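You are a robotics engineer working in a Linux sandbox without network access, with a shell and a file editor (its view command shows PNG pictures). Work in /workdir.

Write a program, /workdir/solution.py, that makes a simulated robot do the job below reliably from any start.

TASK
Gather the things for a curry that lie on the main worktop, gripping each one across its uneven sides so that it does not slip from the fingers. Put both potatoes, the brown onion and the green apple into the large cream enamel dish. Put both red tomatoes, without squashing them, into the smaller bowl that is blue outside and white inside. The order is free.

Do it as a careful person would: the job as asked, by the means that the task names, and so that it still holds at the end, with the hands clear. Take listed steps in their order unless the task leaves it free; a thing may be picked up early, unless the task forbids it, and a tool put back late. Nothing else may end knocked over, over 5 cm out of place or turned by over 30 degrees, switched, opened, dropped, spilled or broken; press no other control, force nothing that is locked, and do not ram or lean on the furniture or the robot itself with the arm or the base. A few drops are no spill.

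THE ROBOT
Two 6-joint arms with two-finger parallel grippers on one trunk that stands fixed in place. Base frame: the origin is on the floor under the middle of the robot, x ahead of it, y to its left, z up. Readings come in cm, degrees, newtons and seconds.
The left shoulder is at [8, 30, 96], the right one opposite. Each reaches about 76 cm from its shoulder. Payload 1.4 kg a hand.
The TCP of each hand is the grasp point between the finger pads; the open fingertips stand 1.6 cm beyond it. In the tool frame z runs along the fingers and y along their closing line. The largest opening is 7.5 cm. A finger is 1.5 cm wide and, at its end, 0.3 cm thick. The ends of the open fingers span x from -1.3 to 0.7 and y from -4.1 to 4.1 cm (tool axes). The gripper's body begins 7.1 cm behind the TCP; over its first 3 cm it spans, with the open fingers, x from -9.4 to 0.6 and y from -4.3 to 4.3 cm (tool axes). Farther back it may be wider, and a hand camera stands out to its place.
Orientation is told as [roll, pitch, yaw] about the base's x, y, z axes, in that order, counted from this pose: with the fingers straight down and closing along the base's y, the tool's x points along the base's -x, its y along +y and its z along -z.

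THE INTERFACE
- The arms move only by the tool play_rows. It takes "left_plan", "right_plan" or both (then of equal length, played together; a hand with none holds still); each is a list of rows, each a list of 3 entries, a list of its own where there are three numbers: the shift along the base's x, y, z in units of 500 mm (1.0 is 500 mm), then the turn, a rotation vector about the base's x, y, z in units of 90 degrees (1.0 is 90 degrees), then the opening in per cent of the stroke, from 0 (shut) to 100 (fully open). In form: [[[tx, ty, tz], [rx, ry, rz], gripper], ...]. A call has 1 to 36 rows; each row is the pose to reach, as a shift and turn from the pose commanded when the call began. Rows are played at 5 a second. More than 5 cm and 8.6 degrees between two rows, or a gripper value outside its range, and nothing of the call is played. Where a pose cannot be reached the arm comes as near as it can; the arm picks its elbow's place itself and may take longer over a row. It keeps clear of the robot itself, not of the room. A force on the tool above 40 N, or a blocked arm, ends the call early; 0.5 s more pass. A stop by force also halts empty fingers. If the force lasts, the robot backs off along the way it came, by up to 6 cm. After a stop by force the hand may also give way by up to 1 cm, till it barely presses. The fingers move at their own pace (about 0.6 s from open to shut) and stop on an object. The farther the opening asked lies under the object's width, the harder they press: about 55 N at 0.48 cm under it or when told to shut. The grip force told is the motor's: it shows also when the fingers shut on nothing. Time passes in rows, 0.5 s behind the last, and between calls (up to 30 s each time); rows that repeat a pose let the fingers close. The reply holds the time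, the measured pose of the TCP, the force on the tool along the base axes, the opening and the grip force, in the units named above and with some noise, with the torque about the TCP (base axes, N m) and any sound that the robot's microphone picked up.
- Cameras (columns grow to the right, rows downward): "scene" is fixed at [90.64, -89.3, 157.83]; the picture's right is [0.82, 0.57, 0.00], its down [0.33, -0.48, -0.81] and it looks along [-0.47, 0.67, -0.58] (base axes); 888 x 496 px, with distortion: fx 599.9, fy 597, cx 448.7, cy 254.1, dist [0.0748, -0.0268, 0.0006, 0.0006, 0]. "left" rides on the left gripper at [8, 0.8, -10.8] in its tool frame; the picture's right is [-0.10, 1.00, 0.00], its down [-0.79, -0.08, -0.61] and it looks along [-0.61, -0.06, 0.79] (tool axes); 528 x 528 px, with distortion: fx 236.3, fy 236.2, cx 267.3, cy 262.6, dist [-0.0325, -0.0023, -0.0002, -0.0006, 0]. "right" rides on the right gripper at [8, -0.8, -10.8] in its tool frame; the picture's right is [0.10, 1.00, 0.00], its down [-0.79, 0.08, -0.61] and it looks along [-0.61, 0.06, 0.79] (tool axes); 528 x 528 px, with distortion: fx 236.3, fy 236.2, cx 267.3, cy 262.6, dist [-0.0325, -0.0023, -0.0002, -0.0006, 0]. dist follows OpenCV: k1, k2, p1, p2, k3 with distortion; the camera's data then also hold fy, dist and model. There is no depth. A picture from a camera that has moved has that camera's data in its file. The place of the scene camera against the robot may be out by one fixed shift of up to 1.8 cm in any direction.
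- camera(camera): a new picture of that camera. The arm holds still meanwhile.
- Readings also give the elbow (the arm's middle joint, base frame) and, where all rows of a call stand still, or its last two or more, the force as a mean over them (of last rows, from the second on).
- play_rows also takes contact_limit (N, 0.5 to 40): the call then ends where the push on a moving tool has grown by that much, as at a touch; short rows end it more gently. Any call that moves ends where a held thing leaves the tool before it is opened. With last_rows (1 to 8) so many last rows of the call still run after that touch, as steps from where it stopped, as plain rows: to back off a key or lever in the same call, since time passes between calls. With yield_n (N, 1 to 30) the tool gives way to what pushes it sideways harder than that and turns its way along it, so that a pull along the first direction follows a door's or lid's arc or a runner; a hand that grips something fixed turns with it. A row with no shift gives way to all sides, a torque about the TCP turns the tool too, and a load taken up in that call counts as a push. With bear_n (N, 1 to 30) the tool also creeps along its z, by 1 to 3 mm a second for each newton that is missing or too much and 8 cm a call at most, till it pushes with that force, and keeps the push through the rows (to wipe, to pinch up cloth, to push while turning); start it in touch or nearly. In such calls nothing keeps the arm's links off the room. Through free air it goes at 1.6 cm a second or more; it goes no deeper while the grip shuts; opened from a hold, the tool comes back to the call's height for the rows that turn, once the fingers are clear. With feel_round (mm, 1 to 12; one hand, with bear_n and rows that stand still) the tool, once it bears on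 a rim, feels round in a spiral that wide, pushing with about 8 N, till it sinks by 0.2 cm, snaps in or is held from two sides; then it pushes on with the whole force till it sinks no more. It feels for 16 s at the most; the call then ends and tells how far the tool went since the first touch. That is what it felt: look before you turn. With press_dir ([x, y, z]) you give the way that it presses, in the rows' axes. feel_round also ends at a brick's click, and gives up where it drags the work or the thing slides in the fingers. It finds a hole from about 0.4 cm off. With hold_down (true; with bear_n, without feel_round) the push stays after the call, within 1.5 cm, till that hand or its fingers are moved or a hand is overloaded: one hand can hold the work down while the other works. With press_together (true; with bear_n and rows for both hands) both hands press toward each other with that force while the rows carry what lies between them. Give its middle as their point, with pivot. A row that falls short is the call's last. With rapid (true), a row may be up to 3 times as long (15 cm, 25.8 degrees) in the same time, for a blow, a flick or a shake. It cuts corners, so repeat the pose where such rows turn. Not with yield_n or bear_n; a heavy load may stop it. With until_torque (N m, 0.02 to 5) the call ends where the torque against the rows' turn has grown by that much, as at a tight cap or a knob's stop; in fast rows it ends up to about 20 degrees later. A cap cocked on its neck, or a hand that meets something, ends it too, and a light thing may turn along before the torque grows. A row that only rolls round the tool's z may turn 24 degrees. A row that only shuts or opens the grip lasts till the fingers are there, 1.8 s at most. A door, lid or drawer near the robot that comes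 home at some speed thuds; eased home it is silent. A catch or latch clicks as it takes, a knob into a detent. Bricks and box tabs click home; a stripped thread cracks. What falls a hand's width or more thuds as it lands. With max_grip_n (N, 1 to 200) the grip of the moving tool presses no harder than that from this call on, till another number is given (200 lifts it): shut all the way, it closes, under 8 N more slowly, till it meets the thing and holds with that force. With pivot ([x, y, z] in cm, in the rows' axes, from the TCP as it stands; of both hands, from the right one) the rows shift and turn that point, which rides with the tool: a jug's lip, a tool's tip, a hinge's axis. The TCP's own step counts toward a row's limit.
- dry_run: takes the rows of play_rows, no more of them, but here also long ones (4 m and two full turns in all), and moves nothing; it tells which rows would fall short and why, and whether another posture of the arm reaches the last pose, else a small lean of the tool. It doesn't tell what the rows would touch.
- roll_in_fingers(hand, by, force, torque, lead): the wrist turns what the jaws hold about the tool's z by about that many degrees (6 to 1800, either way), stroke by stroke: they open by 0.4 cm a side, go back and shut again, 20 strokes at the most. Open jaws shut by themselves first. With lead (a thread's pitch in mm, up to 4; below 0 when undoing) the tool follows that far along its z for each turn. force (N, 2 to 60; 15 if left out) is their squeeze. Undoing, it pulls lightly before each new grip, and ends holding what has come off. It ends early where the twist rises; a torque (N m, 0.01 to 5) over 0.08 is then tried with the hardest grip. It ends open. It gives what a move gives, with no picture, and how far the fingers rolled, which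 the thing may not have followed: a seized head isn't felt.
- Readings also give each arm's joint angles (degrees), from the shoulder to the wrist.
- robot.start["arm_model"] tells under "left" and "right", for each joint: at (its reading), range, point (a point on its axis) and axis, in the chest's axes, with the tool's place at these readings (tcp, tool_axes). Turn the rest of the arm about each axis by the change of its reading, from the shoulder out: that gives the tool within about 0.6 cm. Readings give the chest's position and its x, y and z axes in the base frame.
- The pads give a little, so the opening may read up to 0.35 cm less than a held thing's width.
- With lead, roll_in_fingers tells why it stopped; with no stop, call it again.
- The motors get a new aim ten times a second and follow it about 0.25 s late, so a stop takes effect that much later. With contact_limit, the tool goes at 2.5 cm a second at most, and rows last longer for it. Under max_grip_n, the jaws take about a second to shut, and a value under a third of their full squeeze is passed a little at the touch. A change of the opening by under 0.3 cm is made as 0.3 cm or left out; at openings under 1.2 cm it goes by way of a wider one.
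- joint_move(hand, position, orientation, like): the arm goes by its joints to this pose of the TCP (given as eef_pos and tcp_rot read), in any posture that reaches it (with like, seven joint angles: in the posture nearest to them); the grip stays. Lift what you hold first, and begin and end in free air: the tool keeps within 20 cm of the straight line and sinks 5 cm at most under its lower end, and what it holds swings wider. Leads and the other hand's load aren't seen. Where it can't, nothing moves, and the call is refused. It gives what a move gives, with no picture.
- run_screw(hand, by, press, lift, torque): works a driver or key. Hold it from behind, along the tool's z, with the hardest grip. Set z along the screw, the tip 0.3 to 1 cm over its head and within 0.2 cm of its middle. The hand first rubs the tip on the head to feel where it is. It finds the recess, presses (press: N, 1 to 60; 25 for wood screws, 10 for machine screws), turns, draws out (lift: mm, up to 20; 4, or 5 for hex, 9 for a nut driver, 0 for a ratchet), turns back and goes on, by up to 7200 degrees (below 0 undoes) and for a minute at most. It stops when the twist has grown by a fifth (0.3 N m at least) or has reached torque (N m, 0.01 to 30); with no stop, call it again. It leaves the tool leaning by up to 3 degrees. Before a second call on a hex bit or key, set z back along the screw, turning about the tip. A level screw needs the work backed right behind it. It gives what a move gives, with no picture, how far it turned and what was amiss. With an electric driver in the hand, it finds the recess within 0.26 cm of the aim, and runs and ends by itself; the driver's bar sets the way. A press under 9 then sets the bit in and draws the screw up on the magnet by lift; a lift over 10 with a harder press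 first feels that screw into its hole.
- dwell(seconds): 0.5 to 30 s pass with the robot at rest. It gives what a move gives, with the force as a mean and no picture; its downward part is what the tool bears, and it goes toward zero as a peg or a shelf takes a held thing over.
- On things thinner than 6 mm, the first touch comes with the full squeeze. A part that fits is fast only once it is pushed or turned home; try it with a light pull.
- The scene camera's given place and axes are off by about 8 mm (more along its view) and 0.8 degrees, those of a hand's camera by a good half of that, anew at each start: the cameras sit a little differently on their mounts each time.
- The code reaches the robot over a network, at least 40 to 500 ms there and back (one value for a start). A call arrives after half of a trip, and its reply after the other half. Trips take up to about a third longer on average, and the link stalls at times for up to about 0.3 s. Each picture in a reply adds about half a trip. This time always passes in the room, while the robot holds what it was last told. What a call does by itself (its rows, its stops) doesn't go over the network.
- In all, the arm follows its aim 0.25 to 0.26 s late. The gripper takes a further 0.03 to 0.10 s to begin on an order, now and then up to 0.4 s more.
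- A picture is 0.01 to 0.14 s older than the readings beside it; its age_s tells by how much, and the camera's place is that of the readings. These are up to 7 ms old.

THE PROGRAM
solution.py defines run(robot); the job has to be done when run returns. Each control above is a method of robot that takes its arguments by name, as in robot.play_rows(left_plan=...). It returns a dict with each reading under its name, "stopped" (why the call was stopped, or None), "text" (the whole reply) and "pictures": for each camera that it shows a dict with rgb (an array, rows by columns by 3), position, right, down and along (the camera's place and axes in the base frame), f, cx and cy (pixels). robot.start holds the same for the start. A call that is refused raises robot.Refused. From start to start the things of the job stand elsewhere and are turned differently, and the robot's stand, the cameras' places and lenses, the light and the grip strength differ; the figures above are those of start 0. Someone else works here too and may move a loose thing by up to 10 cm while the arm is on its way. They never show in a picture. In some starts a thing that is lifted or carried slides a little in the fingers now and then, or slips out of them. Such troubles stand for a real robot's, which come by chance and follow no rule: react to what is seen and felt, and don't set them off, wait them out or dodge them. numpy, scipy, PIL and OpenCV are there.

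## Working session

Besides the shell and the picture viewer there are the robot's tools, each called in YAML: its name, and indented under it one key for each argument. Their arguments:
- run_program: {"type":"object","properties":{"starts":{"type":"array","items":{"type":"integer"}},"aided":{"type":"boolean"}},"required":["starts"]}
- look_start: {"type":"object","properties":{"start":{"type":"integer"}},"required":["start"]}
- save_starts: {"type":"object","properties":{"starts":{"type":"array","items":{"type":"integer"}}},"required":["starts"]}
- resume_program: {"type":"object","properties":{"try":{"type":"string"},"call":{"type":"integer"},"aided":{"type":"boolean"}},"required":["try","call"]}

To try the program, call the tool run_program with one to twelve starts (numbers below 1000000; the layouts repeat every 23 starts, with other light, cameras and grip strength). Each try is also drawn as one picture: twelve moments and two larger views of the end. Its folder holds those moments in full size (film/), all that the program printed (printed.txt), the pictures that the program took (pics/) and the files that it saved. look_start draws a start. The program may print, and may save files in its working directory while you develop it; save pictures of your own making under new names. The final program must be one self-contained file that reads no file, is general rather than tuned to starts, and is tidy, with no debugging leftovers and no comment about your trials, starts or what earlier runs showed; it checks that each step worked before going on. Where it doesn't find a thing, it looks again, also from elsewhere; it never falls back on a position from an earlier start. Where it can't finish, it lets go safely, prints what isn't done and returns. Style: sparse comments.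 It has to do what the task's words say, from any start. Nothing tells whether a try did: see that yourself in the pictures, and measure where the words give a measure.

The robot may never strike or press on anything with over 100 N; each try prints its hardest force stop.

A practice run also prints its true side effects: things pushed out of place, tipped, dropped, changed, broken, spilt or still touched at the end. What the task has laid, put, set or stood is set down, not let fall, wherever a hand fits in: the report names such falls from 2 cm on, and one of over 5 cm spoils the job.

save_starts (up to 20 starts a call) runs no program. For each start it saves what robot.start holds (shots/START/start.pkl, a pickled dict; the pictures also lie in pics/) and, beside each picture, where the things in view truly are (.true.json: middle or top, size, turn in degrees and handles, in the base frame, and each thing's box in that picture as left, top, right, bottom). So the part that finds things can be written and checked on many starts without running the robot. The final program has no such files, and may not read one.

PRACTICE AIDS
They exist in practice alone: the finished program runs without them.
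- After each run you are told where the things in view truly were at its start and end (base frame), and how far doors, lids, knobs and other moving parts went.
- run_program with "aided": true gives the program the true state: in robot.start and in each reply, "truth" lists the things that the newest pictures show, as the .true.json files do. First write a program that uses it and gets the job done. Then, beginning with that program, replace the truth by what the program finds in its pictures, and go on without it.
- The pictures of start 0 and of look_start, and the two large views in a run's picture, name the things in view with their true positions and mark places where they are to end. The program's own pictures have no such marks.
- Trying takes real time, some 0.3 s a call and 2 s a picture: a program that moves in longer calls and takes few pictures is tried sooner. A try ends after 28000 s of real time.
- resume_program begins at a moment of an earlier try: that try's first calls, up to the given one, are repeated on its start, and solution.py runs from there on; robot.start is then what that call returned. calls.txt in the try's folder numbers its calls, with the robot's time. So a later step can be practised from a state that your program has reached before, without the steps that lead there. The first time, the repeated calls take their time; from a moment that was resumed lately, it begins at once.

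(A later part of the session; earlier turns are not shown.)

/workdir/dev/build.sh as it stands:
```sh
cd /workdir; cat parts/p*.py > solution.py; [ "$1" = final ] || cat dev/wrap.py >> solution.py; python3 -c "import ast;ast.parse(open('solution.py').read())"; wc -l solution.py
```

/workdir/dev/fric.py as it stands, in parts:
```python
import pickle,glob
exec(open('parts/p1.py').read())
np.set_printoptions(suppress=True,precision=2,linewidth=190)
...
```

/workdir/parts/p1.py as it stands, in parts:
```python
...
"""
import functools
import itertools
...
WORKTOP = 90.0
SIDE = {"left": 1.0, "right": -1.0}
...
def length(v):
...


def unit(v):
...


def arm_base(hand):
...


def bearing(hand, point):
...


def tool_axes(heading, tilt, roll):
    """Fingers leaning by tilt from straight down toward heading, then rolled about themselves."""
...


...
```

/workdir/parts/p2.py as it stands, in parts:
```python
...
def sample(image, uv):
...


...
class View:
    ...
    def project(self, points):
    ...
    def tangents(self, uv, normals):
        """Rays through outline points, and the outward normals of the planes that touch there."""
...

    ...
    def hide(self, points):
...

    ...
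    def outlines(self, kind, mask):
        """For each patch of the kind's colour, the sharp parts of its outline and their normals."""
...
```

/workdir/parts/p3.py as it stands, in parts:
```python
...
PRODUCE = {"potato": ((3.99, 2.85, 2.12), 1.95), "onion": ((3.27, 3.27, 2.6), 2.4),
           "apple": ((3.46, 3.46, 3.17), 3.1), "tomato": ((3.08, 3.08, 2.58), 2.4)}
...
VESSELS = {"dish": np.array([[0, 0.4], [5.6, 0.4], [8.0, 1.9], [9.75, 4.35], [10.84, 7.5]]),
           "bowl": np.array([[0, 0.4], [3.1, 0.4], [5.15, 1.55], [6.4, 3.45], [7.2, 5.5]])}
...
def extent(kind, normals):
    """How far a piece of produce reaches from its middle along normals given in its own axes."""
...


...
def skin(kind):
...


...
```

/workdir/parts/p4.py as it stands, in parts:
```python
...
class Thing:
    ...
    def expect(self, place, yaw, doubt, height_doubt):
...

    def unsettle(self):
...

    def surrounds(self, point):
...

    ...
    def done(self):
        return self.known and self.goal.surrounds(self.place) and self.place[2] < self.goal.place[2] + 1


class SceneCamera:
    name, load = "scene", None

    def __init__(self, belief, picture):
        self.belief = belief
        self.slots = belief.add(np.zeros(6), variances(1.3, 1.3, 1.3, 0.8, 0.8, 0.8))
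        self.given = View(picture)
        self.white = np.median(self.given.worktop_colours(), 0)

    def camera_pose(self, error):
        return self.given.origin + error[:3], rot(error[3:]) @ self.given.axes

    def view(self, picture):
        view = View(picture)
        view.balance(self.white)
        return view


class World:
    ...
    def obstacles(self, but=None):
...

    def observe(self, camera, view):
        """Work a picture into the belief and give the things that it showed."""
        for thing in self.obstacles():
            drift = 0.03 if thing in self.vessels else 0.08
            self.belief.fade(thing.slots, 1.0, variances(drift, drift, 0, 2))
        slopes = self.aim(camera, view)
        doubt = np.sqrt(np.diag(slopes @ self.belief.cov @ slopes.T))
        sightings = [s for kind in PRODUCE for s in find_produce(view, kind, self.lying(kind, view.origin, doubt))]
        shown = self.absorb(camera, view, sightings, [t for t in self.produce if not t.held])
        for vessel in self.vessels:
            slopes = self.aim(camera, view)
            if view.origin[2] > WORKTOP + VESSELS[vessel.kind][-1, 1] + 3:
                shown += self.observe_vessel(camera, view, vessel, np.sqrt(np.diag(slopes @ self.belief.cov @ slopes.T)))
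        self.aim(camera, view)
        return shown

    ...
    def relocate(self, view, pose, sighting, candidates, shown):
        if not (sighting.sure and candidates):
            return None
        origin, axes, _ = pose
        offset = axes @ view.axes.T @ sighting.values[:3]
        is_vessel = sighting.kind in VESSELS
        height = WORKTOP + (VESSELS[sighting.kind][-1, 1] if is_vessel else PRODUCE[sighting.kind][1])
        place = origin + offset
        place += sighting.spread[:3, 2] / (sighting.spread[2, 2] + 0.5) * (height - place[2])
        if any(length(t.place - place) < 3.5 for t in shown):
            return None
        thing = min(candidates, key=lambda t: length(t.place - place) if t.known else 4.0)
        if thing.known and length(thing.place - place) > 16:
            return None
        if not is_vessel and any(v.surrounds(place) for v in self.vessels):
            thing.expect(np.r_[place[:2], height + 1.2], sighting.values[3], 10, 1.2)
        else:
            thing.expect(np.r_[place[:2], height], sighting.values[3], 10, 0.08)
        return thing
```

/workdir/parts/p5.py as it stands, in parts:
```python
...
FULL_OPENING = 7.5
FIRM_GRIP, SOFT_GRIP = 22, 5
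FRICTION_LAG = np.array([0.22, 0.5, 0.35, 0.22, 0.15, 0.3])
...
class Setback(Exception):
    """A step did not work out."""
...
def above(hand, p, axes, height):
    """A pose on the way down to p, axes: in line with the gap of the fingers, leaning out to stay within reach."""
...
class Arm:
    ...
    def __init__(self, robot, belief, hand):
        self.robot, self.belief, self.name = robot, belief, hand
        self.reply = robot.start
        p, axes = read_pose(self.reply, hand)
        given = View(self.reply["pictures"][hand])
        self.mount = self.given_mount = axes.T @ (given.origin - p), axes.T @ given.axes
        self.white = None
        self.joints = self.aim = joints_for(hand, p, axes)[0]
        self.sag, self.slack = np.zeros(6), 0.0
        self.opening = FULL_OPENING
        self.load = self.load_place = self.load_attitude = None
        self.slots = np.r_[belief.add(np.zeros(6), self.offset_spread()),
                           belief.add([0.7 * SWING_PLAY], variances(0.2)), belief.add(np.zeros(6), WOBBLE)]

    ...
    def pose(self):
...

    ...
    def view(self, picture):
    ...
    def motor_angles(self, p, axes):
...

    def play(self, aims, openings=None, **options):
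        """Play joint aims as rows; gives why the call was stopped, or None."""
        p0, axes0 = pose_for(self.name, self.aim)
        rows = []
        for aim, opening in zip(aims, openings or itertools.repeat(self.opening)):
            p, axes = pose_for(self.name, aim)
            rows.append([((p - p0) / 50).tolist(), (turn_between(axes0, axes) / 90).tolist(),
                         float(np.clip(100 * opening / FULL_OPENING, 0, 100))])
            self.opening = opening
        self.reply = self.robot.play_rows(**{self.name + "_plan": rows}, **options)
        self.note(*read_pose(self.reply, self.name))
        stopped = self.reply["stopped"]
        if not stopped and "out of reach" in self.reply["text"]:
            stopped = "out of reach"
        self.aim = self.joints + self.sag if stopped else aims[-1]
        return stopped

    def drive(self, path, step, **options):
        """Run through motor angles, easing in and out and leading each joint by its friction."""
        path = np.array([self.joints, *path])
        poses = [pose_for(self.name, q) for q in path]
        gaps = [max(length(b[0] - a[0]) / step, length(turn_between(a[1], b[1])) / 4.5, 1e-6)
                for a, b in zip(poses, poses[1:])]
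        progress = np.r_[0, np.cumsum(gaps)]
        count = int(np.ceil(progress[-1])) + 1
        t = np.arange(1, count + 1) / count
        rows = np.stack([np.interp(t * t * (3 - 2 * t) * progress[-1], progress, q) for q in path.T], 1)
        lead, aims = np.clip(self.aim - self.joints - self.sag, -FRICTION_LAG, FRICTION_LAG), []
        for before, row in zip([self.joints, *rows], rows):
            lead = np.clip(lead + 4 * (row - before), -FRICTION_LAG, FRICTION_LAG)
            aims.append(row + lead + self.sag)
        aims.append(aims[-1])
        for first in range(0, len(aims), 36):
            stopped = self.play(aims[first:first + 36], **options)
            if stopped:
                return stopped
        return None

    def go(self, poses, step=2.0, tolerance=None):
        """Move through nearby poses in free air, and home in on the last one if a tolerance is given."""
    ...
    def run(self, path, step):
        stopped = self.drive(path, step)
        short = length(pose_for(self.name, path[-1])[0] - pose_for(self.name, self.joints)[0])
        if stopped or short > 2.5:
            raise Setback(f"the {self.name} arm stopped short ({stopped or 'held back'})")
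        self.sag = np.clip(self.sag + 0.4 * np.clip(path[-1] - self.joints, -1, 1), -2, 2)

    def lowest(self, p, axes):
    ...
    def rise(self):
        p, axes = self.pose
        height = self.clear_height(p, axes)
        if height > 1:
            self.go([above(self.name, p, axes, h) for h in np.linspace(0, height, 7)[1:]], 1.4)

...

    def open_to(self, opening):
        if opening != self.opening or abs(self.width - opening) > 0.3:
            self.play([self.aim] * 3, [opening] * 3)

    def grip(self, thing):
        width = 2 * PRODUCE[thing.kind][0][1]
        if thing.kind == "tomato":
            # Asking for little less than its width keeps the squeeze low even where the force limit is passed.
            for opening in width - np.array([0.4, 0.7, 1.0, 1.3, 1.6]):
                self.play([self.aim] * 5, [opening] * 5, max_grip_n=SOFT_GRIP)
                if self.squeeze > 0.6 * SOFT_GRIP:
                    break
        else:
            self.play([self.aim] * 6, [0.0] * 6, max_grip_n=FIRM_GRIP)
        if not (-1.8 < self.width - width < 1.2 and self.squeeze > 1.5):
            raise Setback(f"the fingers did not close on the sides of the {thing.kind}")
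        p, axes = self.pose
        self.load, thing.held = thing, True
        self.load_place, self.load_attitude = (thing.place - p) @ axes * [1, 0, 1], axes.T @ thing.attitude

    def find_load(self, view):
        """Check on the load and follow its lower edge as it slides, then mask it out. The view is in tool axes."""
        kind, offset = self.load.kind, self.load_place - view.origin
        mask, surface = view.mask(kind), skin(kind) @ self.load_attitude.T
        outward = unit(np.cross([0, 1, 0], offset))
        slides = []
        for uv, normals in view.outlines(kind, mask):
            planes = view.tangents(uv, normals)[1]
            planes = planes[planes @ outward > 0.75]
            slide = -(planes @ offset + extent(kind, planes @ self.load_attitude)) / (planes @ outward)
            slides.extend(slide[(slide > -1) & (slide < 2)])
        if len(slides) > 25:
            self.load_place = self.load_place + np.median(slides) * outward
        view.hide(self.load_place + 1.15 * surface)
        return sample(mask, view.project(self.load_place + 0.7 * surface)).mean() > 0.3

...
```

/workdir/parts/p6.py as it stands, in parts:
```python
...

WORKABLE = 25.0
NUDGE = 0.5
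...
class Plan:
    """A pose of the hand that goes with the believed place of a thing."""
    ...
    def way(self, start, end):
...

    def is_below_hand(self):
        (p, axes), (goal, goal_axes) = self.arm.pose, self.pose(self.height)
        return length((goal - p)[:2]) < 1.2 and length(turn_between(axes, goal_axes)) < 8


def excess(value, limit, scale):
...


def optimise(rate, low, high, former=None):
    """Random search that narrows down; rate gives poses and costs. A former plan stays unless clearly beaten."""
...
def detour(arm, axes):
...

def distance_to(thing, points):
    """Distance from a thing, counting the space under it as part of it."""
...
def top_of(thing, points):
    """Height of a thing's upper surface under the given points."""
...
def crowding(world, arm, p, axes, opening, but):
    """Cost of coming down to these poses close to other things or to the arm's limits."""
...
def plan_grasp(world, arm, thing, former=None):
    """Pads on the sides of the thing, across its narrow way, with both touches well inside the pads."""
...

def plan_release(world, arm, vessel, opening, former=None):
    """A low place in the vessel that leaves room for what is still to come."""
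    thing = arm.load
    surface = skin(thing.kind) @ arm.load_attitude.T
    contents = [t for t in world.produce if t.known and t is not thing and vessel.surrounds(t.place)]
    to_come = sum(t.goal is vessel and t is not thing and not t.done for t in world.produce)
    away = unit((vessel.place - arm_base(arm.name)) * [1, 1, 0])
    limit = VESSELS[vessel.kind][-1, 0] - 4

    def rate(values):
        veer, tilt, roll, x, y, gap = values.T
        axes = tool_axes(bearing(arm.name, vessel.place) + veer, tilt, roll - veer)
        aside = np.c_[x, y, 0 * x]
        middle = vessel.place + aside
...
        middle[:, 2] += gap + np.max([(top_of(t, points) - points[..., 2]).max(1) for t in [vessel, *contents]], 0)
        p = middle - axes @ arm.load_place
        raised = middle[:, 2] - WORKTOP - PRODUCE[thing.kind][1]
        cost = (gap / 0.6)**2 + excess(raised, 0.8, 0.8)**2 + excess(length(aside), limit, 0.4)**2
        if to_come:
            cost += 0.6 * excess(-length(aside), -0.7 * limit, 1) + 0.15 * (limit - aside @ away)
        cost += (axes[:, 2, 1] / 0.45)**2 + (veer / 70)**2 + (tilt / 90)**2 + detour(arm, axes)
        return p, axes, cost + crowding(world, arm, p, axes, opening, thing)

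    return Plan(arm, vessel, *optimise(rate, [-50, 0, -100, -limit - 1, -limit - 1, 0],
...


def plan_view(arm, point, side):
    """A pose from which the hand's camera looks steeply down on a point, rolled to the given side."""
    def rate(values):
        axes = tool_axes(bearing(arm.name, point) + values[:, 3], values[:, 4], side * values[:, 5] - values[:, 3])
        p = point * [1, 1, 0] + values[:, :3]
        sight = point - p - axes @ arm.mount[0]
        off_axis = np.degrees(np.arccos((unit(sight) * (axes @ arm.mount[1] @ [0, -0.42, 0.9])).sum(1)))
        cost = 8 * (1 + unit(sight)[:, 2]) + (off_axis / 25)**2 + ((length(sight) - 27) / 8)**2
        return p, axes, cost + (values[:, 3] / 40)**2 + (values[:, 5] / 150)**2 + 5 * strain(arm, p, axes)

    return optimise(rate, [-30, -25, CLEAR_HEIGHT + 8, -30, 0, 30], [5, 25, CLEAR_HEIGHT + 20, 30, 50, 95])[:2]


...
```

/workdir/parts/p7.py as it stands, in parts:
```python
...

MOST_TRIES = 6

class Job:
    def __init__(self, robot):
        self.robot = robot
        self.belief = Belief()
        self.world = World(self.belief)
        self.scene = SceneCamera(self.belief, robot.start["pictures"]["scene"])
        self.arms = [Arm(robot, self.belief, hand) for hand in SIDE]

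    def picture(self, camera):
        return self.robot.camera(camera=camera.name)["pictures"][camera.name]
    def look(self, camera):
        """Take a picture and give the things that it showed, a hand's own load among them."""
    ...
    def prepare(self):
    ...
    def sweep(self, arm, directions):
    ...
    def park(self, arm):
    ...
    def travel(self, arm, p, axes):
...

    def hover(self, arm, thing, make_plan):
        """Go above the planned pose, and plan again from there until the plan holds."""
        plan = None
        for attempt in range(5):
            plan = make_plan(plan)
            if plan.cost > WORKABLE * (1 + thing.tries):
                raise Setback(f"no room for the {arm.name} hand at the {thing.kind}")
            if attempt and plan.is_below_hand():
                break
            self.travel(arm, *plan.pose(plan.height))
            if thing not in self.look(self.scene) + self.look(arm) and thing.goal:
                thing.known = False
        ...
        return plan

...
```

View /workdir/pics/show.png

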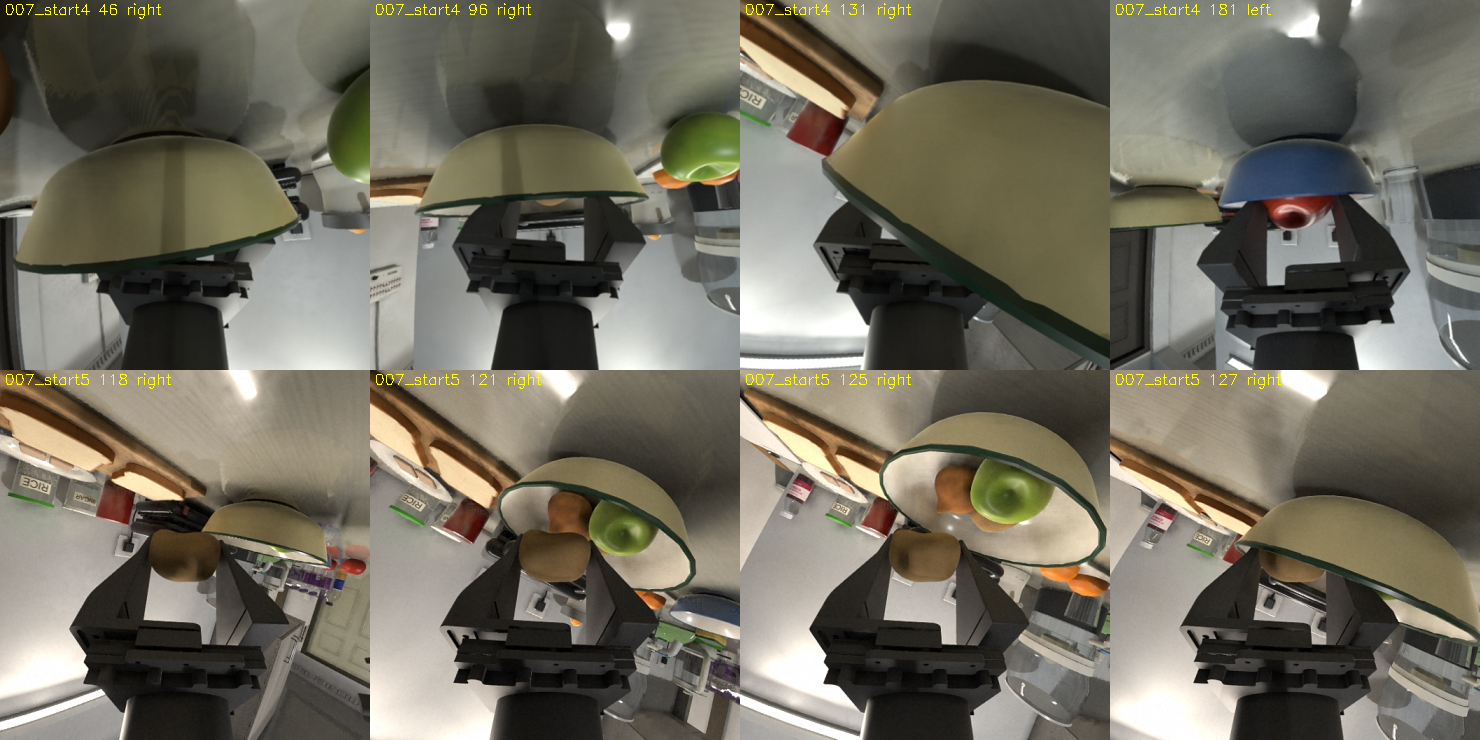

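```bash
cd /workdir && python3 - <<'E'
def sub(f,*pairs):
    s=open(f).read()
    for a,b in pairs:
        assert a in s,(f,a)
        s=s.replace(a,b)
    open(f,'w').write(s)
open('dev/sub.py','w').write('''def sub(f,*pairs):
    s=open(f).read()
    for a,b in pairs:
        assert a in s,(f,a)
        s=s.replace(a,b)
    open(f,'w').write(s)
def between(f,a,b,new):
    s=open(f).read(); i=s.index(a); j=s.index(b,i) if b else len(s)
    open(f,'w').write(s[:i]+new+s[j:])
''')
exec(open('dev/sub.py').read())
between('parts/p5.py','    def find_load',None,'''    def holds(self):
        return bool(self.load) and self.width > self.load_width - 1.6 and self.squeeze > 1.0

    def find_load(self, view):
        """Check on the load and follow it as it slides, then mask it out. The view is in tool axes."""
        kind, offset = self.load.kind, self.load_place - view.origin
        mask, surface = view.mask(kind), skin(kind) @ self.load_attitude.T
        outward = unit(np.cross([0, 1, 0], offset))
        planes = np.concatenate([np.zeros((0, 3))] + [view.tangents(*edge)[1] for edge in view.outlines(kind, mask)])
        slides = []
        for side in (1, -1):
            facing = planes[side * planes @ outward > 0.75]
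            slide = -(facing @ offset + extent(kind, facing @ self.load_attitude)) / (facing @ outward)
            slide = slide[(slide > -1.2) & (slide < 2)]
            slides.append(np.median(slide) if len(slide) > 25 else None)
        # A like colour behind its lower edge or a gleam on its upper one can only overstate the slide.
        lower, upper = slides
        if lower is not None:
            self.load_place = self.load_place + outward * (lower if upper is None else min(lower, max(upper, 0)))
        view.hide(self.load_place + 1.15 * surface)
        return sample(mask, view.project(self.load_place + 0.7 * surface)).mean() > 0.2

    def let_go(self, opening):
        thing, self.load = self.load, None
        p, axes = self.pose
        x, y, _ = axes @ self.load_attitude[:, 0]
        place = p + axes @ self.load_place
        place[2] = min(place[2], WORKTOP + PRODUCE[thing.kind][1] + 1.5)
        thing.held = False
        thing.expect(place, np.degrees(np.arctan2(y, x)), 1.5, 1.0)
        self.open_to(opening)
''')
sub('parts/p5.py',
("self.load, thing.held = thing, True","self.load, self.load_width, thing.held = thing, self.width, True"),
("self.load = self.load_place = self.load_attitude = None","self.load = self.load_place = self.load_attitude = self.load_width = None"),
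("self.sag, self.slack = np.zeros(6), 0.0","self.sag, self.lag, self.trend, self.slack = np.zeros(6), FRICTION_LAG, np.zeros(6), 0.0"),
('''        lead, aims = np.clip(self.aim - self.joints - self.sag, -FRICTION_LAG, FRICTION_LAG), []
''','''        aims = []
'''),
('''            lead = np.clip(lead + 4 * (row - before), -FRICTION_LAG, FRICTION_LAG)
            aims.append(row + lead + self.sag)
''','''            self.trend = np.clip(self.trend + 4 * (row - before) / self.lag, -1, 1)
            aims.append(row + self.trend * self.lag + self.sag)
'''),
('''        self.sag = np.clip(self.sag + 0.4 * np.clip(path[-1] - self.joints, -1, 1), -2, 2)
''','''        if self.load and not self.holds():
            raise Setback(f"the {self.load.kind} has left the fingers")
'''),
('''        if stopped or short > 2.5:
            raise Setback(f"the {self.name} arm stopped short ({stopped or 'held back'})")
''','''        if stopped or short > 3.5:
            raise Setback(f"the {self.name} arm stopped short ({stopped or 'held back'})")
        miss = np.clip(path[-1] - self.joints, -1, 1)
        self.sag = np.clip(self.sag + 0.35 * miss, -3, 3)
        self.lag = np.clip(self.lag + 0.2 * miss * self.trend, 0.5 * FRICTION_LAG, 2 * FRICTION_LAG)
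'''),
('''        self.reply = self.robot.play_rows(**{self.name + "_plan": rows}, **options)
''','''        try:
            self.reply = self.robot.play_rows(**{self.name + "_plan": rows}, **options)
        except self.robot.Refused as refusal:
            return str(refusal)
'''),
("def drive(self, path, step, **options):","def drive(self, path, step):"),("first + 36], **options)","first + 36])"),
('''    def play(self, aims, openings=None, **options):''','''    def play(self, aims, **options):'''),
('''        for aim, opening in zip(aims, openings or itertools.repeat(self.opening)):''','''        for aim in aims:'''),
('''100 * opening / FULL_OPENING, 0, 100))])
            self.opening = opening
''','''100 * self.opening / FULL_OPENING, 0, 100))])
'''),
('''    def open_to(self, opening):
        if opening != self.opening or abs(self.width - opening) > 0.3:
            self.play([self.aim] * 3, [opening] * 3)
''','''    def open_to(self, opening):
        self.opening = opening
        for _ in range(3):
            if self.width < opening - 0.15:
                self.play([self.aim] * 3)

    def close_to(self, opening, force):
        self.opening = opening
        self.play([self.aim] * 6, max_grip_n=force)
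'''),
("self.play([self.aim] * 5, [opening] * 5, max_grip_n=SOFT_GRIP)","self.close_to(opening, SOFT_GRIP)"),
("self.play([self.aim] * 6, [0.0] * 6, max_grip_n=FIRM_GRIP)","self.close_to(0.0, FIRM_GRIP)"),
("np.linspace(0, height, 7)[1:]], 1.4)","np.linspace(0, height + 0.5, 7)[1:]], 1.4)"),
)
sub('parts/p4.py',
('''class SceneCamera:''','''class Spot:
    """A place on the worktop where something was seen lying, so that a thing can be set down there."""
    kind = "worktop"

    def __init__(self, place):
        self.place = place


class SceneCamera:'''),
('''        if not is_vessel and any(''','''        if is_vessel:
            for content in self.contents(thing):
                content.expect(content.place + (place - thing.place) * [1, 1, 0], 0, 2.5, 0.5)
        if not is_vessel and any('''),
('''    def observe(self, camera, view):''','''    def contents(self, vessel):
        return [t for t in self.obstacles(vessel) if vessel.surrounds(t.place)]

    def missing(self):
        return [t for t in self.vessels + self.produce if not t.known]

    def observe(self, camera, view):'''),
("return self.known and self.goal.surrounds(self.place) and self.place[2] < self.goal.place[2] + 1",
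 "return self.known and not self.held and self.goal.surrounds(self.place)"),
)
sub('parts/p6.py',
("WORKABLE = 25.0","EASY, WORKABLE = 9.0, 40.0"),
)
between('parts/p6.py','def plan_release','def plan_view','''def plan_release(world, arm, target, opening, former=None):
    """A low place at a spot or in a vessel that leaves room for what is still to come."""
    thing = arm.load
    surface = skin(thing.kind) @ arm.load_attitude.T
    under = [t for t in world.obstacles() if t in world.vessels or length(t.place - target.place) < 13]
    to_come = any(t.goal is target and t is not thing and not t.done for t in world.produce)
    away = unit((target.place - arm_base(arm.name)) * [1, 1, 0])
    limit = VESSELS[target.kind][-1, 0] - 4 if target in world.vessels else 0.5

    def rate(values):
        veer, tilt, roll, x, y, gap = values.T
        axes = tool_axes(bearing(arm.name, target.place) + veer, tilt, roll - veer)
        aside = np.c_[x, y, 0 * x]
        middle = target.place + aside
        points = middle[:, None] + surface @ axes.transpose(0, 2, 1)
        middle[:, 2] += gap + np.max([(top_of(t, points) - points[..., 2]).max(1) for t in under], 0)
        p = middle - axes @ arm.load_place
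        raised = middle[:, 2] - WORKTOP - PRODUCE[thing.kind][1]
        cost = (gap / 0.5)**2 + excess(raised, 0.8, 0.8)**2 + excess(length(aside), limit, 0.4)**2
        if to_come:
            cost += 0.8 * excess(-length(aside), -0.7 * limit, 1) + 0.25 * (limit - aside @ away)
        cost += (axes[:, 2, 1] / 0.5)**2 + (veer / 70)**2 + (tilt / 90)**2 + detour(arm, axes)
        return p, axes, cost + crowding(world, arm, p, axes, opening, thing)

    return Plan(arm, target, *optimise(rate, [-50, 0, -100, -limit - 1, -limit - 1, 0],
                                       [50, 75, 100, limit + 1, limit + 1, 3], former))


''')
between('parts/p7.py','    def hover',None,'''    def hover(self, arm, target, make_plan):
        """Go above the planned pose, look, and plan again from there until the plan holds."""
        plan = None
        for attempt in range(6):
            plan = make_plan(plan)
            if plan.cost > WORKABLE * (arm.load or target).tries:
                raise Setback(f"the {arm.name} hand has no good way to the {target.kind}")
            if attempt and plan.is_below_hand():
                return plan
            self.travel(arm, *plan.pose(plan.height))
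            shown = self.look(self.scene) + self.look(arm)
            if target not in shown + self.spots:
                self.look_for(arm, target)
        raise Setback(f"the {arm.name} hand did not settle above the {target.kind}")

    def pick(self, arm, thing):
        plan = self.hover(arm, thing, lambda former: plan_grasp(self.world, arm, thing, former))
        planned = thing.place
        for start, end in ((plan.height, 5), (5, 2.5), (2.5, 0)):
            arm.go(plan.way(start, end), 1.2, 0.3)
            if thing not in self.look(arm) and thing not in self.look(self.scene) and end:
                raise Setback(f"lost sight of the {thing.kind}")
            if length(thing.place - planned) > 1.5:
                raise Setback(f"the {thing.kind} has moved")
            if length(arm.pose[0] - plan.pose(end)[0]) > 0.3:
                arm.go([plan.pose(end)], 1.0, 0.3)
        arm.grip(thing)
        arm.rise()
        self.look(arm)

    def put(self, arm, target):
        opening = round(min(FULL_OPENING, arm.width + 1.0), 1)
        plan = self.hover(arm, target, lambda former: plan_release(self.world, arm, target, opening, former))
        arm.go(plan.way(plan.height, 0), 1.0)
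        if length(arm.pose[0] - plan.pose(0)[0]) > 0.3:
            arm.go([plan.pose(0)])
        self.look(arm)  # DEV
        arm.let_go(opening)

    def deliver(self, arm):
        """Set the load down in its vessel or, failing that, on the worktop within reach of the vessel's arm."""
        thing = arm.load
        nearest = self.arm_for(thing.goal)
        spots = sorted(self.spots, key=lambda s: max(length(s.place - arm_base(a.name)) for a in (arm, nearest)))
        spots = [s for s in spots if all(distance_to(t, s.place) > 4.5 for t in self.world.obstacles())]
        for target in [thing.goal] * 3 * (arm is nearest) + spots:
            try:
                return self.put(arm, target)
            except Setback:
                if not arm.holds():
                    raise
                thing.tries += 1
        raise Setback(f"found no place for the {thing.kind}")

    def withdraw(self, arm):
        """Leave the hand empty, open and above everything."""
        if arm.holds():
            arm.lower_load()
        if arm.load:
            arm.let_go(FULL_OPENING)
        if arm.squeeze > 1.0:
            arm.open_to(FULL_OPENING)
        arm.rise()
        arm.open_to(FULL_OPENING)

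    def look_down(self, arm, point, things):
        """Look at a point from above, from either side, until these things have been seen."""
        for thing in things:
            thing.unsettle()
        for side in (1, -1):
            self.travel(arm, *plan_view(arm, point, side * SIDE[arm.name]))
            self.look(arm)
            self.look(self.scene)
            if all(t.seen for t in things):
                return True
        return False

    def look_around(self, things):
        """Look over the whole worktop and into both vessels until these things have been seen."""
        for arm in self.arms:
            self.park(arm)
        self.look(self.scene)
        for arm in self.arms:
            if not all(t.seen for t in things):
                self.sweep(arm, (-35, 0, 30))
        for vessel in self.world.vessels:
            if vessel.known and not all(t.seen for t in things):
                self.look_down(self.arm_for(vessel), vessel.place, [t for t in things if not t.seen])

    def look_for(self, arm, thing):
        if not self.look_down(arm, thing.place, [thing]):
            thing.known = False
            self.look_around([thing])
        if not thing.known:
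            raise Setback(f"the {thing.kind} is nowhere to be seen")

    def follow_up(self, arm, thing):
        """See where a thing and its neighbours have come to lie."""
        vessel = next((v for v in self.world.vessels if v.surrounds(thing.place)), None)
        self.look_down(arm, (vessel or thing).place, self.world.contents(vessel) if vessel else [thing])
        if not thing.seen:
            hidden, thing.known = thing.done, False
            self.look_around([thing])
            thing.known |= hidden

    def arm_for(self, vessel):
        return min(self.arms, key=lambda arm: length(vessel.place - arm_base(arm.name)))

    def choose(self, waiting):
        """The first thing that is easy to take, or else the best of the rest, with either arm."""
        options = []
        for thing in sorted(waiting, key=lambda t: t.tries // 2):
            nearest = self.arm_for(thing.goal)
            for arm in sorted(self.arms, key=lambda a: a is not nearest):
                cost = plan_grasp(self.world, arm, thing).cost + 2 * EASY * (arm is not nearest)
                if cost < EASY:
                    return arm, thing
                options.append((cost + EASY * thing.tries, arm, thing))
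        return min(options, key=lambda option: option[0])[1:]

    def waiting(self):
        return [t for t in self.world.produce if t.known and t.goal.known and not t.done and t.tries < MOST_TRIES]

    def work(self):
        self.prepare()
        self.look_around(self.world.missing())
        self.spots = [Spot(t.place) for t in self.waiting()]
        while self.waiting():
            arm, thing = self.choose(self.waiting())
            thing.tries += 1
            with going_on():
                self.pick(arm, thing)
                self.deliver(arm)
            with going_on():
                self.withdraw(arm)
                if thing.known:
                    self.follow_up(arm, thing)
                if not self.waiting():
                    self.look_around([t for t in self.world.produce if not t.seen])

    def finish(self):
        for arm in self.arms:
            with going_on():
                self.withdraw(arm)
                self.park(arm)
        for thing in self.world.produce:
            if not thing.done:
                print(f"Not done: the {thing.kind} is not in the {thing.goal.kind}.")
            elif not thing.seen:
                print(f"Not confirmed: the {thing.kind} was put into the {thing.goal.kind} but is hidden there.")


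@contextlib.contextmanager
def going_on():
    try:
        yield
    except Setback as setback:
        print(f"Setback: {setback}.")


def run(robot):
    job = Job(robot)
    try:
        with going_on():
            job.work()
    finally:
        job.finish()
''')
sub('parts/p7.py',("for hand in SIDE]\n","for hand in SIDE]\n        self.spots = []\n"),("MOST_TRIES = 6","MOST_TRIES = 8"))
sub('parts/p1.py',("import functools","import contextlib\nimport functools"))
sub('parts/p5.py',('''    def let_go(''','''    def lower_load(self):
        """Sink step by step until the load rests on whatever is under it."""
        p, axes = self.pose
        drop = (p + axes @ self.load_place)[2] - WORKTOP - PRODUCE[self.load.kind][1]
        for depth in np.arange(0.8, drop + 0.4, 0.8):
            goal = above(self.name, p, axes, -depth)
            if self.drive([self.motor_angles(*goal)], 1.0) or self.pose[0][2] > goal[0][2] + 1.2:
                break

    def let_go('''))
sub('parts/p6.py',("length((goal - p)[:2]) < 1.2","length((goal - p)[:2]) < 1.3"))
E
sh dev/build.sh
```

```text
1345 solution.py
```

run_program:
  starts: [12,13,14,15,16,17,18,19]

```text
start 12: the program ran to its end; ended at 303 s after 176 calls; force stops 0; side effects: none; picture: runs/008_start12/film.png
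truly, at the start (base frame, cm): potato middle [55.2, -28.1, 91.8], turned -164.0 degrees; enamel dish middle [71.4, -26.0, 93.8], turned 90.0 degrees; onion middle [52.3, -14.9, 92.8], turned 89.0 degrees; potato middle [58.1, -57.0, 91.8], turned -85.0 degrees; apple middle [64.6, -7.7, 92.8], turned 42.0 degrees; tomato middle [56.6, 9.0, 92.4]; porridge bowl middle [69.5, 7.0, 92.9], turned 90.0 degrees; tomato middle [65.6, 31.7, 92.4]; worktop top drawer middle [79.7, 24.2, 78.8], slid to 0.0 (shut 0.0, open 54.0); plate cupboard left door middle [54.8, -20.1, 49.2], turned to 0.0 degrees (shut 0.0, open 100.0)
truly, at the end (base frame, cm): potato middle [71.7, -27.9, 92.5], turned -165.0 degrees; enamel dish middle [71.4, -26.0, 93.8], turned 90.0 degrees; onion middle [67.0, -24.3, 94.1], turned 86.0 degrees; potato middle [72.5, -21.3, 93.1], turned -41.0 degrees; apple middle [73.5, -31.8, 95.8], turned 45.0 degrees; tomato middle [73.1, 6.0, 95.5]; porridge bowl middle [69.4, 7.0, 92.9], turned 89.0 degrees; tomato middle [67.7, 7.0, 93.1]
truly, parts that move: worktop top drawer slides from 0 (shut) to 540 (open) mm: 0 at the start, 0 to 0 on the way, 0 at the end; plate cupboard left door turns from 0 (shut) to 100 (open) degrees: 0 at the start, 0 to 0 on the way, 0 at the end; sandwich press switch turns from -7 (shut) to 7 (open) degrees: -7 at the start, -7 to -7 on the way, -7 at the end; sandwich press plate turns from 0 (shut) to 100 (open) degrees: 0.1 at the start, 0 to 0.1 on the way, -0 at the end; kitchen scale tare button slides from 0 (shut) to 2 (open) mm: -0 at the start, -0 to -0 on the way, -0 at the end; plate cupboard right door turns from 0 (shut) to 100 (open) degrees: 0 at the start, 0 to 0 on the way, 0 at the end; worktop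 third drawer slides from 0 (shut) to 540 (open) mm: 0 at the start, 0 to 0 on the way, 0 at the end; filter tap turns from 0 (shut) to 60 (open) degrees: -0 at the start, -0 to -0 on the way, -0 at the end

start 13: the program ran to its end; ended at 307 s after 190 calls; force stops 0; side effects: none; picture: runs/008_start13/film.png
truly, at the start (base frame, cm): potato middle [49.7, -35.3, 91.8], turned 173.0 degrees; enamel dish middle [66.4, -26.0, 93.8], turned 90.0 degrees; onion middle [50.6, -21.5, 92.8], turned -83.0 degrees; potato middle [56.7, -61.1, 91.8], turned 64.0 degrees; apple middle [58.6, -7.2, 92.8], turned 5.0 degrees; tomato middle [49.7, 4.5, 92.4]; porridge bowl middle [62.5, 12.8, 92.9], turned 86.0 degrees; tomato middle [62.5, 28.6, 92.4]; worktop top drawer middle [74.7, 24.2, 78.8], slid to 0.0 (shut 0.0, open 54.0); sponge middle [78.0, 48.0, 91.6]; worktop third drawer middle [74.7, 24.2, 64.8], slid to 0.0 (shut 0.0, open 54.0); orange half middle [78.5, 7.5, 93.0], turned 90.0 degrees
truly, at the end (base frame, cm): potato middle [68.8, -28.8, 92.7], turned -129.0 degrees; enamel dish middle [66.4, -26.0, 93.8], turned 90.0 degrees; onion middle [64.1, -22.8, 93.5], turned -74.0 degrees; potato middle [70.2, -22.3, 93.2], turned 39.0 degrees; apple middle [62.5, -29.7, 94.3], turned 5.0 degrees; tomato middle [66.6, 5.1, 93.6]; porridge bowl middle [63.6, 5.8, 92.9], turned 87.0 degrees; tomato middle [61.0, 6.7, 93.8]
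truly, parts that move: worktop top drawer slides from 0 (shut) to 540 (open) mm: 0 at the start, 0 to 0 on the way, 0 at the end; worktop third drawer slides from 0 (shut) to 540 (open) mm: 0 at the start, 0 to 0 on the way, 0 at the end; sandwich press switch turns from -7 (shut) to 7 (open) degrees: -7 at the start, -7 to -7 on the way, -7 at the end; sandwich press plate turns from 0 (shut) to 100 (open) degrees: 0.1 at the start, 0 to 0.1 on the way, -0 at the end; kitchen scale tare button slides from 0 (shut) to 2 (open) mm: -0 at the start, -0 to -0 on the way, -0 at the end; plate cupboard left door turns from 0 (shut) to 100 (open) degrees: 0 at the start, 0 to 0 on the way, 0 at the end; filter tap turns from 0 (shut) to 60 (open) degrees: -0 at the start, -0 to -0 on the way, -0 at the end; juicer cone turns from 0 (shut) to 360 (open) degrees: -0 at the start, -0 to -0 on the way, -0 at the end

start 14: the program ran to its end; ended at 640 s after 333 calls; force stops 0; side effects: none; picture: runs/008_start14/film.png
truly, at the start (base frame, cm): potato middle [48.7, -33.4, 91.8], turned 89.0 degrees; enamel dish middle [66.4, -21.0, 93.8], turned 90.0 degrees; onion middle [50.2, -10.3, 92.8], turned -75.0 degrees; potato middle [62.1, -44.7, 91.8], turned 163.0 degrees; apple middle [59.5, -1.0, 92.8], turned -5.0 degrees; tomato middle [49.5, 2.2, 92.4]; porridge bowl middle [63.3, 13.4, 92.9], turned -4.0 degrees; tomato middle [56.4, 39.0, 92.4]; worktop top drawer middle [74.7, 29.2, 78.8], slid to 0.0 (shut 0.0, open 54.0); worktop third drawer middle [74.7, 29.2, 64.8], slid to 0.0 (shut 0.0, open 54.0); orange half middle [78.5, 12.5, 93.0], turned 90.0 degrees; plate cupboard right door middle [49.8, -55.5, 49.2], turned to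 0.0 degrees (shut 0.0, open 100.0); plastic board middle [78.5, 8.2, 90.6], turned 90.0 degrees; sponge middle [78.0, 53.0, 91.6]
truly, at the end (base frame, cm): potato middle [66.7, -17.3, 92.6], turned 173.0 degrees; enamel dish middle [66.4, -21.0, 93.8], turned 90.0 degrees; onion middle [71.2, -22.8, 94.5], turned 39.0 degrees; potato middle [65.8, -24.0, 92.5], turned -132.0 degrees; apple middle [49.9, -11.6, 92.8], turned 8.0 degrees; tomato middle [65.4, 13.1, 93.2]; porridge bowl middle [63.3, 13.4, 92.9], turned -4.0 degrees; tomato middle [60.0, 14.5, 94.9]; sandwich press switch middle [82.7, -26.5, 92.5], turned to -7.0 degrees (shut -7.0, open 7.0); slice of bread middle [80.6, -38.2, 92.1]; bread board middle [80.5, -44.5, 90.7], turned 90.0 degrees; slice of bread middle [80.6, -51.0, 92.1]; sandwich press plate middle [92.2, -17.0, 98.6], turned to -0.0 degrees (shut 0.0, open 100.0); orange half middle [78.5, 4.0, 93.0], turned 90.0 degrees; sandwich press middle [94.6, -17.0, 93.1], turned -90.0 degrees; plastic board middle [78.5, 8.2, 90.6], turned 90.0 degrees
truly, parts that move: worktop top drawer slides from 0 (shut) to 540 (open) mm: 0 at the start, 0 to 0 on the way, 0 at the end; worktop third drawer slides from 0 (shut) to 540 (open) mm: 0 at the start, 0 to 0 on the way, 0 at the end; plate cupboard right door turns from 0 (shut) to 100 (open) degrees: 0 at the start, 0 to 0 on the way, 0 at the end; sandwich press switch turns from -7 (shut) to 7 (open) degrees: -7 at the start, -7 to -7 on the way, -7 at the end; kitchen scale tare button slides from 0 (shut) to 2 (open) mm: -0 at the start, -0 to -0 on the way, -0 at the end; sandwich press plate turns from 0 (shut) to 100 (open) degrees: 0.1 at the start, -0 to 0.1 on the way, -0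 at the end; plate cupboard left door turns from 0 (shut) to 100 (open) degrees: 0 at the start, 0 to 0 on the way, 0 at the end; filter tap turns from 0 (shut) to 60 (open) degrees: -0 at the start, -0 to -0 on the way, -0 at the end
Setback: the right arm stopped short (held back).
Setback: the right arm stopped short (held back).
Setback: the right arm stopped short (held back).
Setback: the right arm stopped short (held back).
Setback: the right arm stopped short (held back).
Setback: the right arm stopped short (held back).
Setback: the right arm stopped short (held back).
Setback: the right arm stopped short (held back).
Setback: the right arm stopped short (held back).
Setback: the right arm stopped short (held back).
Not confirmed: the onion was put into the dish but is hidden there.
Not done: the apple is not in the dish.

start 15: the program ran to its end; ended at 327 s after 195 calls; force stops 0; side effects: none; picture: runs/008_start15/film.png
truly, at the start (base frame, cm): potato middle [49.7, -30.7, 91.8], turned -84.0 degrees; enamel dish middle [66.4, -21.0, 93.8], turned 90.0 degrees; onion middle [49.7, -15.7, 92.8], turned 165.0 degrees; potato middle [56.7, -54.3, 91.8], turned -4.0 degrees; apple middle [57.8, -3.1, 92.8], turned 61.0 degrees; tomato middle [52.3, 7.5, 92.4]; porridge bowl middle [64.5, 12.0, 92.9], turned 90.0 degrees; tomato middle [61.6, 38.8, 92.4]; worktop top drawer middle [74.7, 29.2, 78.8], slid to 0.0 (shut 0.0, open 54.0); worktop third drawer middle [74.7, 29.2, 64.8], slid to 0.0 (shut 0.0, open 54.0); orange half middle [78.5, 12.5, 93.0], turned 90.0 degrees; plate cupboard right door middle [49.8, -55.5, 49.2], turned to 0.0 degrees (shut 0.0, open 100.0); plastic board middle [78.5, 8.2, 90.6], turned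 90.0 degrees; sponge middle [78.0, 53.0, 91.6]
truly, at the end (base frame, cm): potato middle [66.5, -24.9, 92.5], turned 43.0 degrees; enamel dish middle [66.4, -21.0, 93.8], turned 90.0 degrees; onion middle [61.6, -22.2, 94.2], turned 152.0 degrees; potato middle [67.2, -17.7, 92.6], turned 0.0 degrees; apple middle [72.1, -21.8, 94.8], turned 47.0 degrees; tomato middle [67.1, 11.3, 93.4]; porridge bowl middle [64.5, 12.0, 92.9], turned 90.0 degrees; tomato middle [61.3, 12.8, 94.4]
truly, parts that move: worktop top drawer slides from 0 (shut) to 540 (open) mm: 0 at the start, 0 to 0 on the way, 0 at the end; worktop third drawer slides from 0 (shut) to 540 (open) mm: 0 at the start, 0 to 0 on the way, 0 at the end; plate cupboard right door turns from 0 (shut) to 100 (open) degrees: 0 at the start, 0 to 0 on the way, 0 at the end; sandwich press switch turns from -7 (shut) to 7 (open) degrees: -7 at the start, -7 to -7 on the way, -7 at the end; kitchen scale tare button slides from 0 (shut) to 2 (open) mm: -0 at the start, -0 to -0 on the way, -0 at the end; sandwich press plate turns from 0 (shut) to 100 (open) degrees: 0.1 at the start, -0 to 0.1 on the way, -0 at the end; plate cupboard left door turns from 0 (shut) to 100 (open) degrees: 0 at the start, 0 to 0 on the way, 0 at the end; filter tap turns from 0 (shut) to 60 (open) degrees: -0 at the start, -0 to -0 on the way, -0 at the end

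start 16: the program ran to its end; ended at 366 s after 188 calls; force stops 0; side effects: none; picture: runs/008_start16/film.png
truly, at the start (base frame, cm): potato middle [55.2, -25.6, 91.8], turned 176.0 degrees; enamel dish middle [71.4, -16.0, 93.8], turned 90.0 degrees; onion middle [53.9, -13.6, 92.8], turned -7.0 degrees; potato middle [61.0, -46.8, 91.8], turned -2.0 degrees; apple middle [60.6, 2.2, 92.8], turned 33.0 degrees; tomato middle [57.5, 13.9, 92.4]; porridge bowl middle [69.5, 17.0, 92.9], turned 90.0 degrees; tomato middle [64.7, 37.2, 92.4]; worktop top drawer middle [79.7, 34.2, 78.8], slid to 0.0 (shut 0.0, open 54.0)
truly, at the end (base frame, cm): potato middle [73.4, -18.3, 92.6], turned -152.0 degrees; enamel dish middle [71.3, -16.0, 93.8], turned 89.0 degrees; onion middle [68.1, -14.8, 93.8], turned -3.0 degrees; potato middle [73.5, -11.4, 93.0], turned -21.0 degrees; apple middle [68.4, -21.3, 94.8], turned 15.0 degrees; tomato middle [66.5, 18.4, 94.7]; porridge bowl middle [69.4, 17.0, 92.9], turned 89.0 degrees; tomato middle [71.3, 15.8, 93.3]
truly, parts that move: worktop top drawer slides from 0 (shut) to 540 (open) mm: 0 at the start, 0 to 0 on the way, 0 at the end; sandwich press switch turns from -7 (shut) to 7 (open) degrees: -7 at the start, -7 to -7 on the way, -7 at the end; sandwich press plate turns from 0 (shut) to 100 (open) degrees: 0.1 at the start, 0 to 0.1 on the way, -0 at the end; kitchen scale tare button slides from 0 (shut) to 2 (open) mm: -0 at the start, -0 to -0 on the way, -0 at the end; plate cupboard left door turns from 0 (shut) to 100 (open) degrees: 0 at the start, 0 to 0 on the way, 0 at the end; filter tap turns from 0 (shut) to 60 (open) degrees: -0 at the start, -0 to -0 on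 the way, -0 at the end; worktop third drawer slides from 0 (shut) to 540 (open) mm: 0 at the start, 0 to 0 on the way, 0 at the end; juicer cone turns from 0 (shut) to 360 (open) degrees: -0 at the start, -0 to -0 on the way, -0 at the end

start 17: the program ran to its end; ended at 363 s after 183 calls; force stops 0; side effects: none; picture: runs/008_start17/film.png
truly, at the start (base frame, cm): potato middle [44.8, -45.1, 91.8], turned 49.0 degrees; enamel dish middle [61.4, -26.0, 93.8], turned 90.0 degrees; onion middle [44.2, -25.7, 92.8], turned 105.0 degrees; potato middle [58.6, -49.9, 91.8], turned 143.0 degrees; apple middle [59.4, -5.8, 92.8], turned 7.0 degrees; tomato middle [47.0, 5.3, 92.4]; porridge bowl middle [59.5, 7.0, 92.9], turned 90.0 degrees; tomato middle [52.9, 24.4, 92.4]; worktop top drawer middle [69.7, 24.2, 78.8], slid to 0.0 (shut 0.0, open 54.0); plate cupboard right door middle [44.8, -60.5, 49.2], turned to 0.0 degrees (shut 0.0, open 100.0)
truly, at the end (base frame, cm): potato middle [59.3, -23.1, 92.8], turned 60.0 degrees; enamel dish middle [61.4, -26.0, 93.8], turned 90.0 degrees; onion middle [65.4, -23.0, 93.9], turned 163.0 degrees; potato middle [59.4, -29.7, 92.5], turned -154.0 degrees; apple middle [66.2, -28.6, 94.6], turned -64.0 degrees; tomato middle [56.1, 7.5, 94.4]; porridge bowl middle [59.5, 7.0, 92.9], turned 90.0 degrees; tomato middle [61.8, 6.5, 93.4]; sandwich press switch middle [77.7, -31.5, 92.5], turned to -7.0 degrees (shut -7.0, open 7.0)
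truly, parts that move: worktop top drawer slides from 0 (shut) to 540 (open) mm: 0 at the start, 0 to 0 on the way, 0 at the end; plate cupboard right door turns from 0 (shut) to 100 (open) degrees: 0 at the start, 0 to 0 on the way, 0 at the end; sandwich press switch turns from -7 (shut) to 7 (open) degrees: -7 at the start, -7 to -7 on the way, -7 at the end; kitchen scale tare button slides from 0 (shut) to 2 (open) mm: -0 at the start, -0 to -0 on the way, -0 at the end; sandwich press plate turns from 0 (shut) to 100 (open) degrees: 0.1 at the start, 0 to 0.1 on the way, -0 at the end; plate cupboard left door turns from 0 (shut) to 100 (open) degrees: 0 at the start, 0 to 0 on the way, 0 at the end; filter tap turns from 0 (shut) to 60 (open) degrees: -0 at the start, -0 to -0 on the way, -0 at the end; worktop third drawer slides from 0 (shut) to 540 (open) mm: 0 at the start, 0 to 0 on the way, 0 at the end

start 18: the program ran to its end; ended at 323 s after 178 calls; force stops 0; side effects: none; picture: runs/008_start18/film.png
truly, at the start (base frame, cm): potato middle [51.6, -30.5, 91.8], turned -83.0 degrees; enamel dish middle [66.4, -26.0, 93.8], turned 90.0 degrees; onion middle [51.9, -19.4, 92.8], turned -91.0 degrees; potato middle [59.3, -44.9, 91.8], turned -79.0 degrees; apple middle [51.8, -9.3, 92.8], turned 77.0 degrees; tomato middle [51.3, 8.3, 92.4]; porridge bowl middle [64.5, 7.0, 92.9], turned 90.0 degrees; tomato middle [56.5, 23.4, 92.4]; worktop top drawer middle [74.7, 24.2, 78.8], slid to 0.0 (shut 0.0, open 54.0); sponge middle [78.0, 48.0, 91.6]; worktop third drawer middle [74.7, 24.2, 64.8], slid to 0.0 (shut 0.0, open 54.0)
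truly, at the end (base frame, cm): potato middle [62.7, -21.8, 94.9], turned 177.0 degrees; enamel dish middle [66.4, -26.0, 93.8], turned 90.0 degrees; onion middle [68.4, -22.6, 93.5], turned -121.0 degrees; potato middle [69.3, -28.6, 92.7], turned 39.0 degrees; apple middle [62.8, -28.4, 93.6], turned 56.0 degrees; tomato middle [66.0, 4.8, 93.5]; porridge bowl middle [64.5, 7.0, 92.9], turned 90.0 degrees; tomato middle [62.4, 9.1, 94.2]
truly, parts that move: worktop top drawer slides from 0 (shut) to 540 (open) mm: 0 at the start, 0 to 0 on the way, 0 at the end; worktop third drawer slides from 0 (shut) to 540 (open) mm: 0 at the start, 0 to 0 on the way, 0 at the end; sandwich press switch turns from -7 (shut) to 7 (open) degrees: -7 at the start, -7 to -7 on the way, -7 at the end; sandwich press plate turns from 0 (shut) to 100 (open) degrees: 0.1 at the start, 0 to 0.1 on the way, -0 at the end; filter tap turns from 0 (shut) to 60 (open) degrees: -0 at the start, -0 to -0 on the way, -0 at the end; juicer cone turns from 0 (shut) to 360 (open) degrees: -0 at the start, -0 to -0 on the way, -0 at the end

start 19: the program ran to its end; ended at 305 s after 186 calls; force stops 0; side effects: none; picture: runs/008_start19/film.png
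truly, at the start (base frame, cm): potato middle [50.1, -25.6, 91.8], turned 94.0 degrees; enamel dish middle [66.4, -16.0, 93.8], turned 90.0 degrees; onion middle [49.7, -13.5, 92.8], turned -177.0 degrees; potato middle [52.1, -44.3, 91.8], turned -118.0 degrees; apple middle [57.6, 3.0, 92.8], turned 55.0 degrees; tomato middle [52.0, 15.4, 92.4]; porridge bowl middle [64.5, 17.0, 92.9], turned 90.0 degrees; tomato middle [57.3, 41.8, 92.4]; worktop top drawer middle [74.7, 34.2, 78.8], slid to 0.0 (shut 0.0, open 54.0); orange half middle [78.5, 17.5, 93.0], turned 90.0 degrees; plastic board middle [78.5, 13.2, 90.6], turned 90.0 degrees; worktop third drawer middle [74.7, 34.2, 64.8], slid to 0.0 (shut 0.0, open 54.0); orange half middle [78.5, 9.0, 93.0], turned 90.0 degrees
truly, at the end (base frame, cm): potato middle [68.8, -12.8, 92.7], turned 152.0 degrees; enamel dish middle [66.4, -16.0, 93.8], turned 90.0 degrees; onion middle [63.5, -17.0, 93.0], turned -143.0 degrees; potato middle [70.8, -18.3, 93.2], turned 20.0 degrees; apple middle [66.8, -22.0, 95.5], turned 84.0 degrees; tomato middle [66.8, 15.7, 93.5]; porridge bowl middle [64.5, 17.0, 92.9], turned 90.0 degrees; tomato middle [61.5, 17.4, 94.2]
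truly, parts that move: worktop top drawer slides from 0 (shut) to 540 (open) mm: 0 at the start, 0 to 0 on the way, 0 at the end; worktop third drawer slides from 0 (shut) to 540 (open) mm: 0 at the start, 0 to 0 on the way, 0 at the end; kitchen scale tare button slides from 0 (shut) to 2 (open) mm: -0 at the start, -0 to -0 on the way, -0 at the end; sandwich press switch turns from -7 (shut) to 7 (open) degrees: -7 at the start, -7 to -7 on the way, -7 at the end; plate cupboard right door turns from 0 (shut) to 100 (open) degrees: 0 at the start, 0 to 0 on the way, 0 at the end; sandwich press plate turns from 0 (shut) to 100 (open) degrees: 0.1 at the start, 0 to 0.1 on the way, -0 at the end; plate cupboard left door turns from 0 (shut) to 100 (open) degrees: 0 at the start, 0 to 0 on the way, 0 at the end; filter tap turns from 0 (shut) to 60 (open) degrees: -0 at the start, -0 to -0 on the way, -0 at the end
Setback: found no place for the apple.
```

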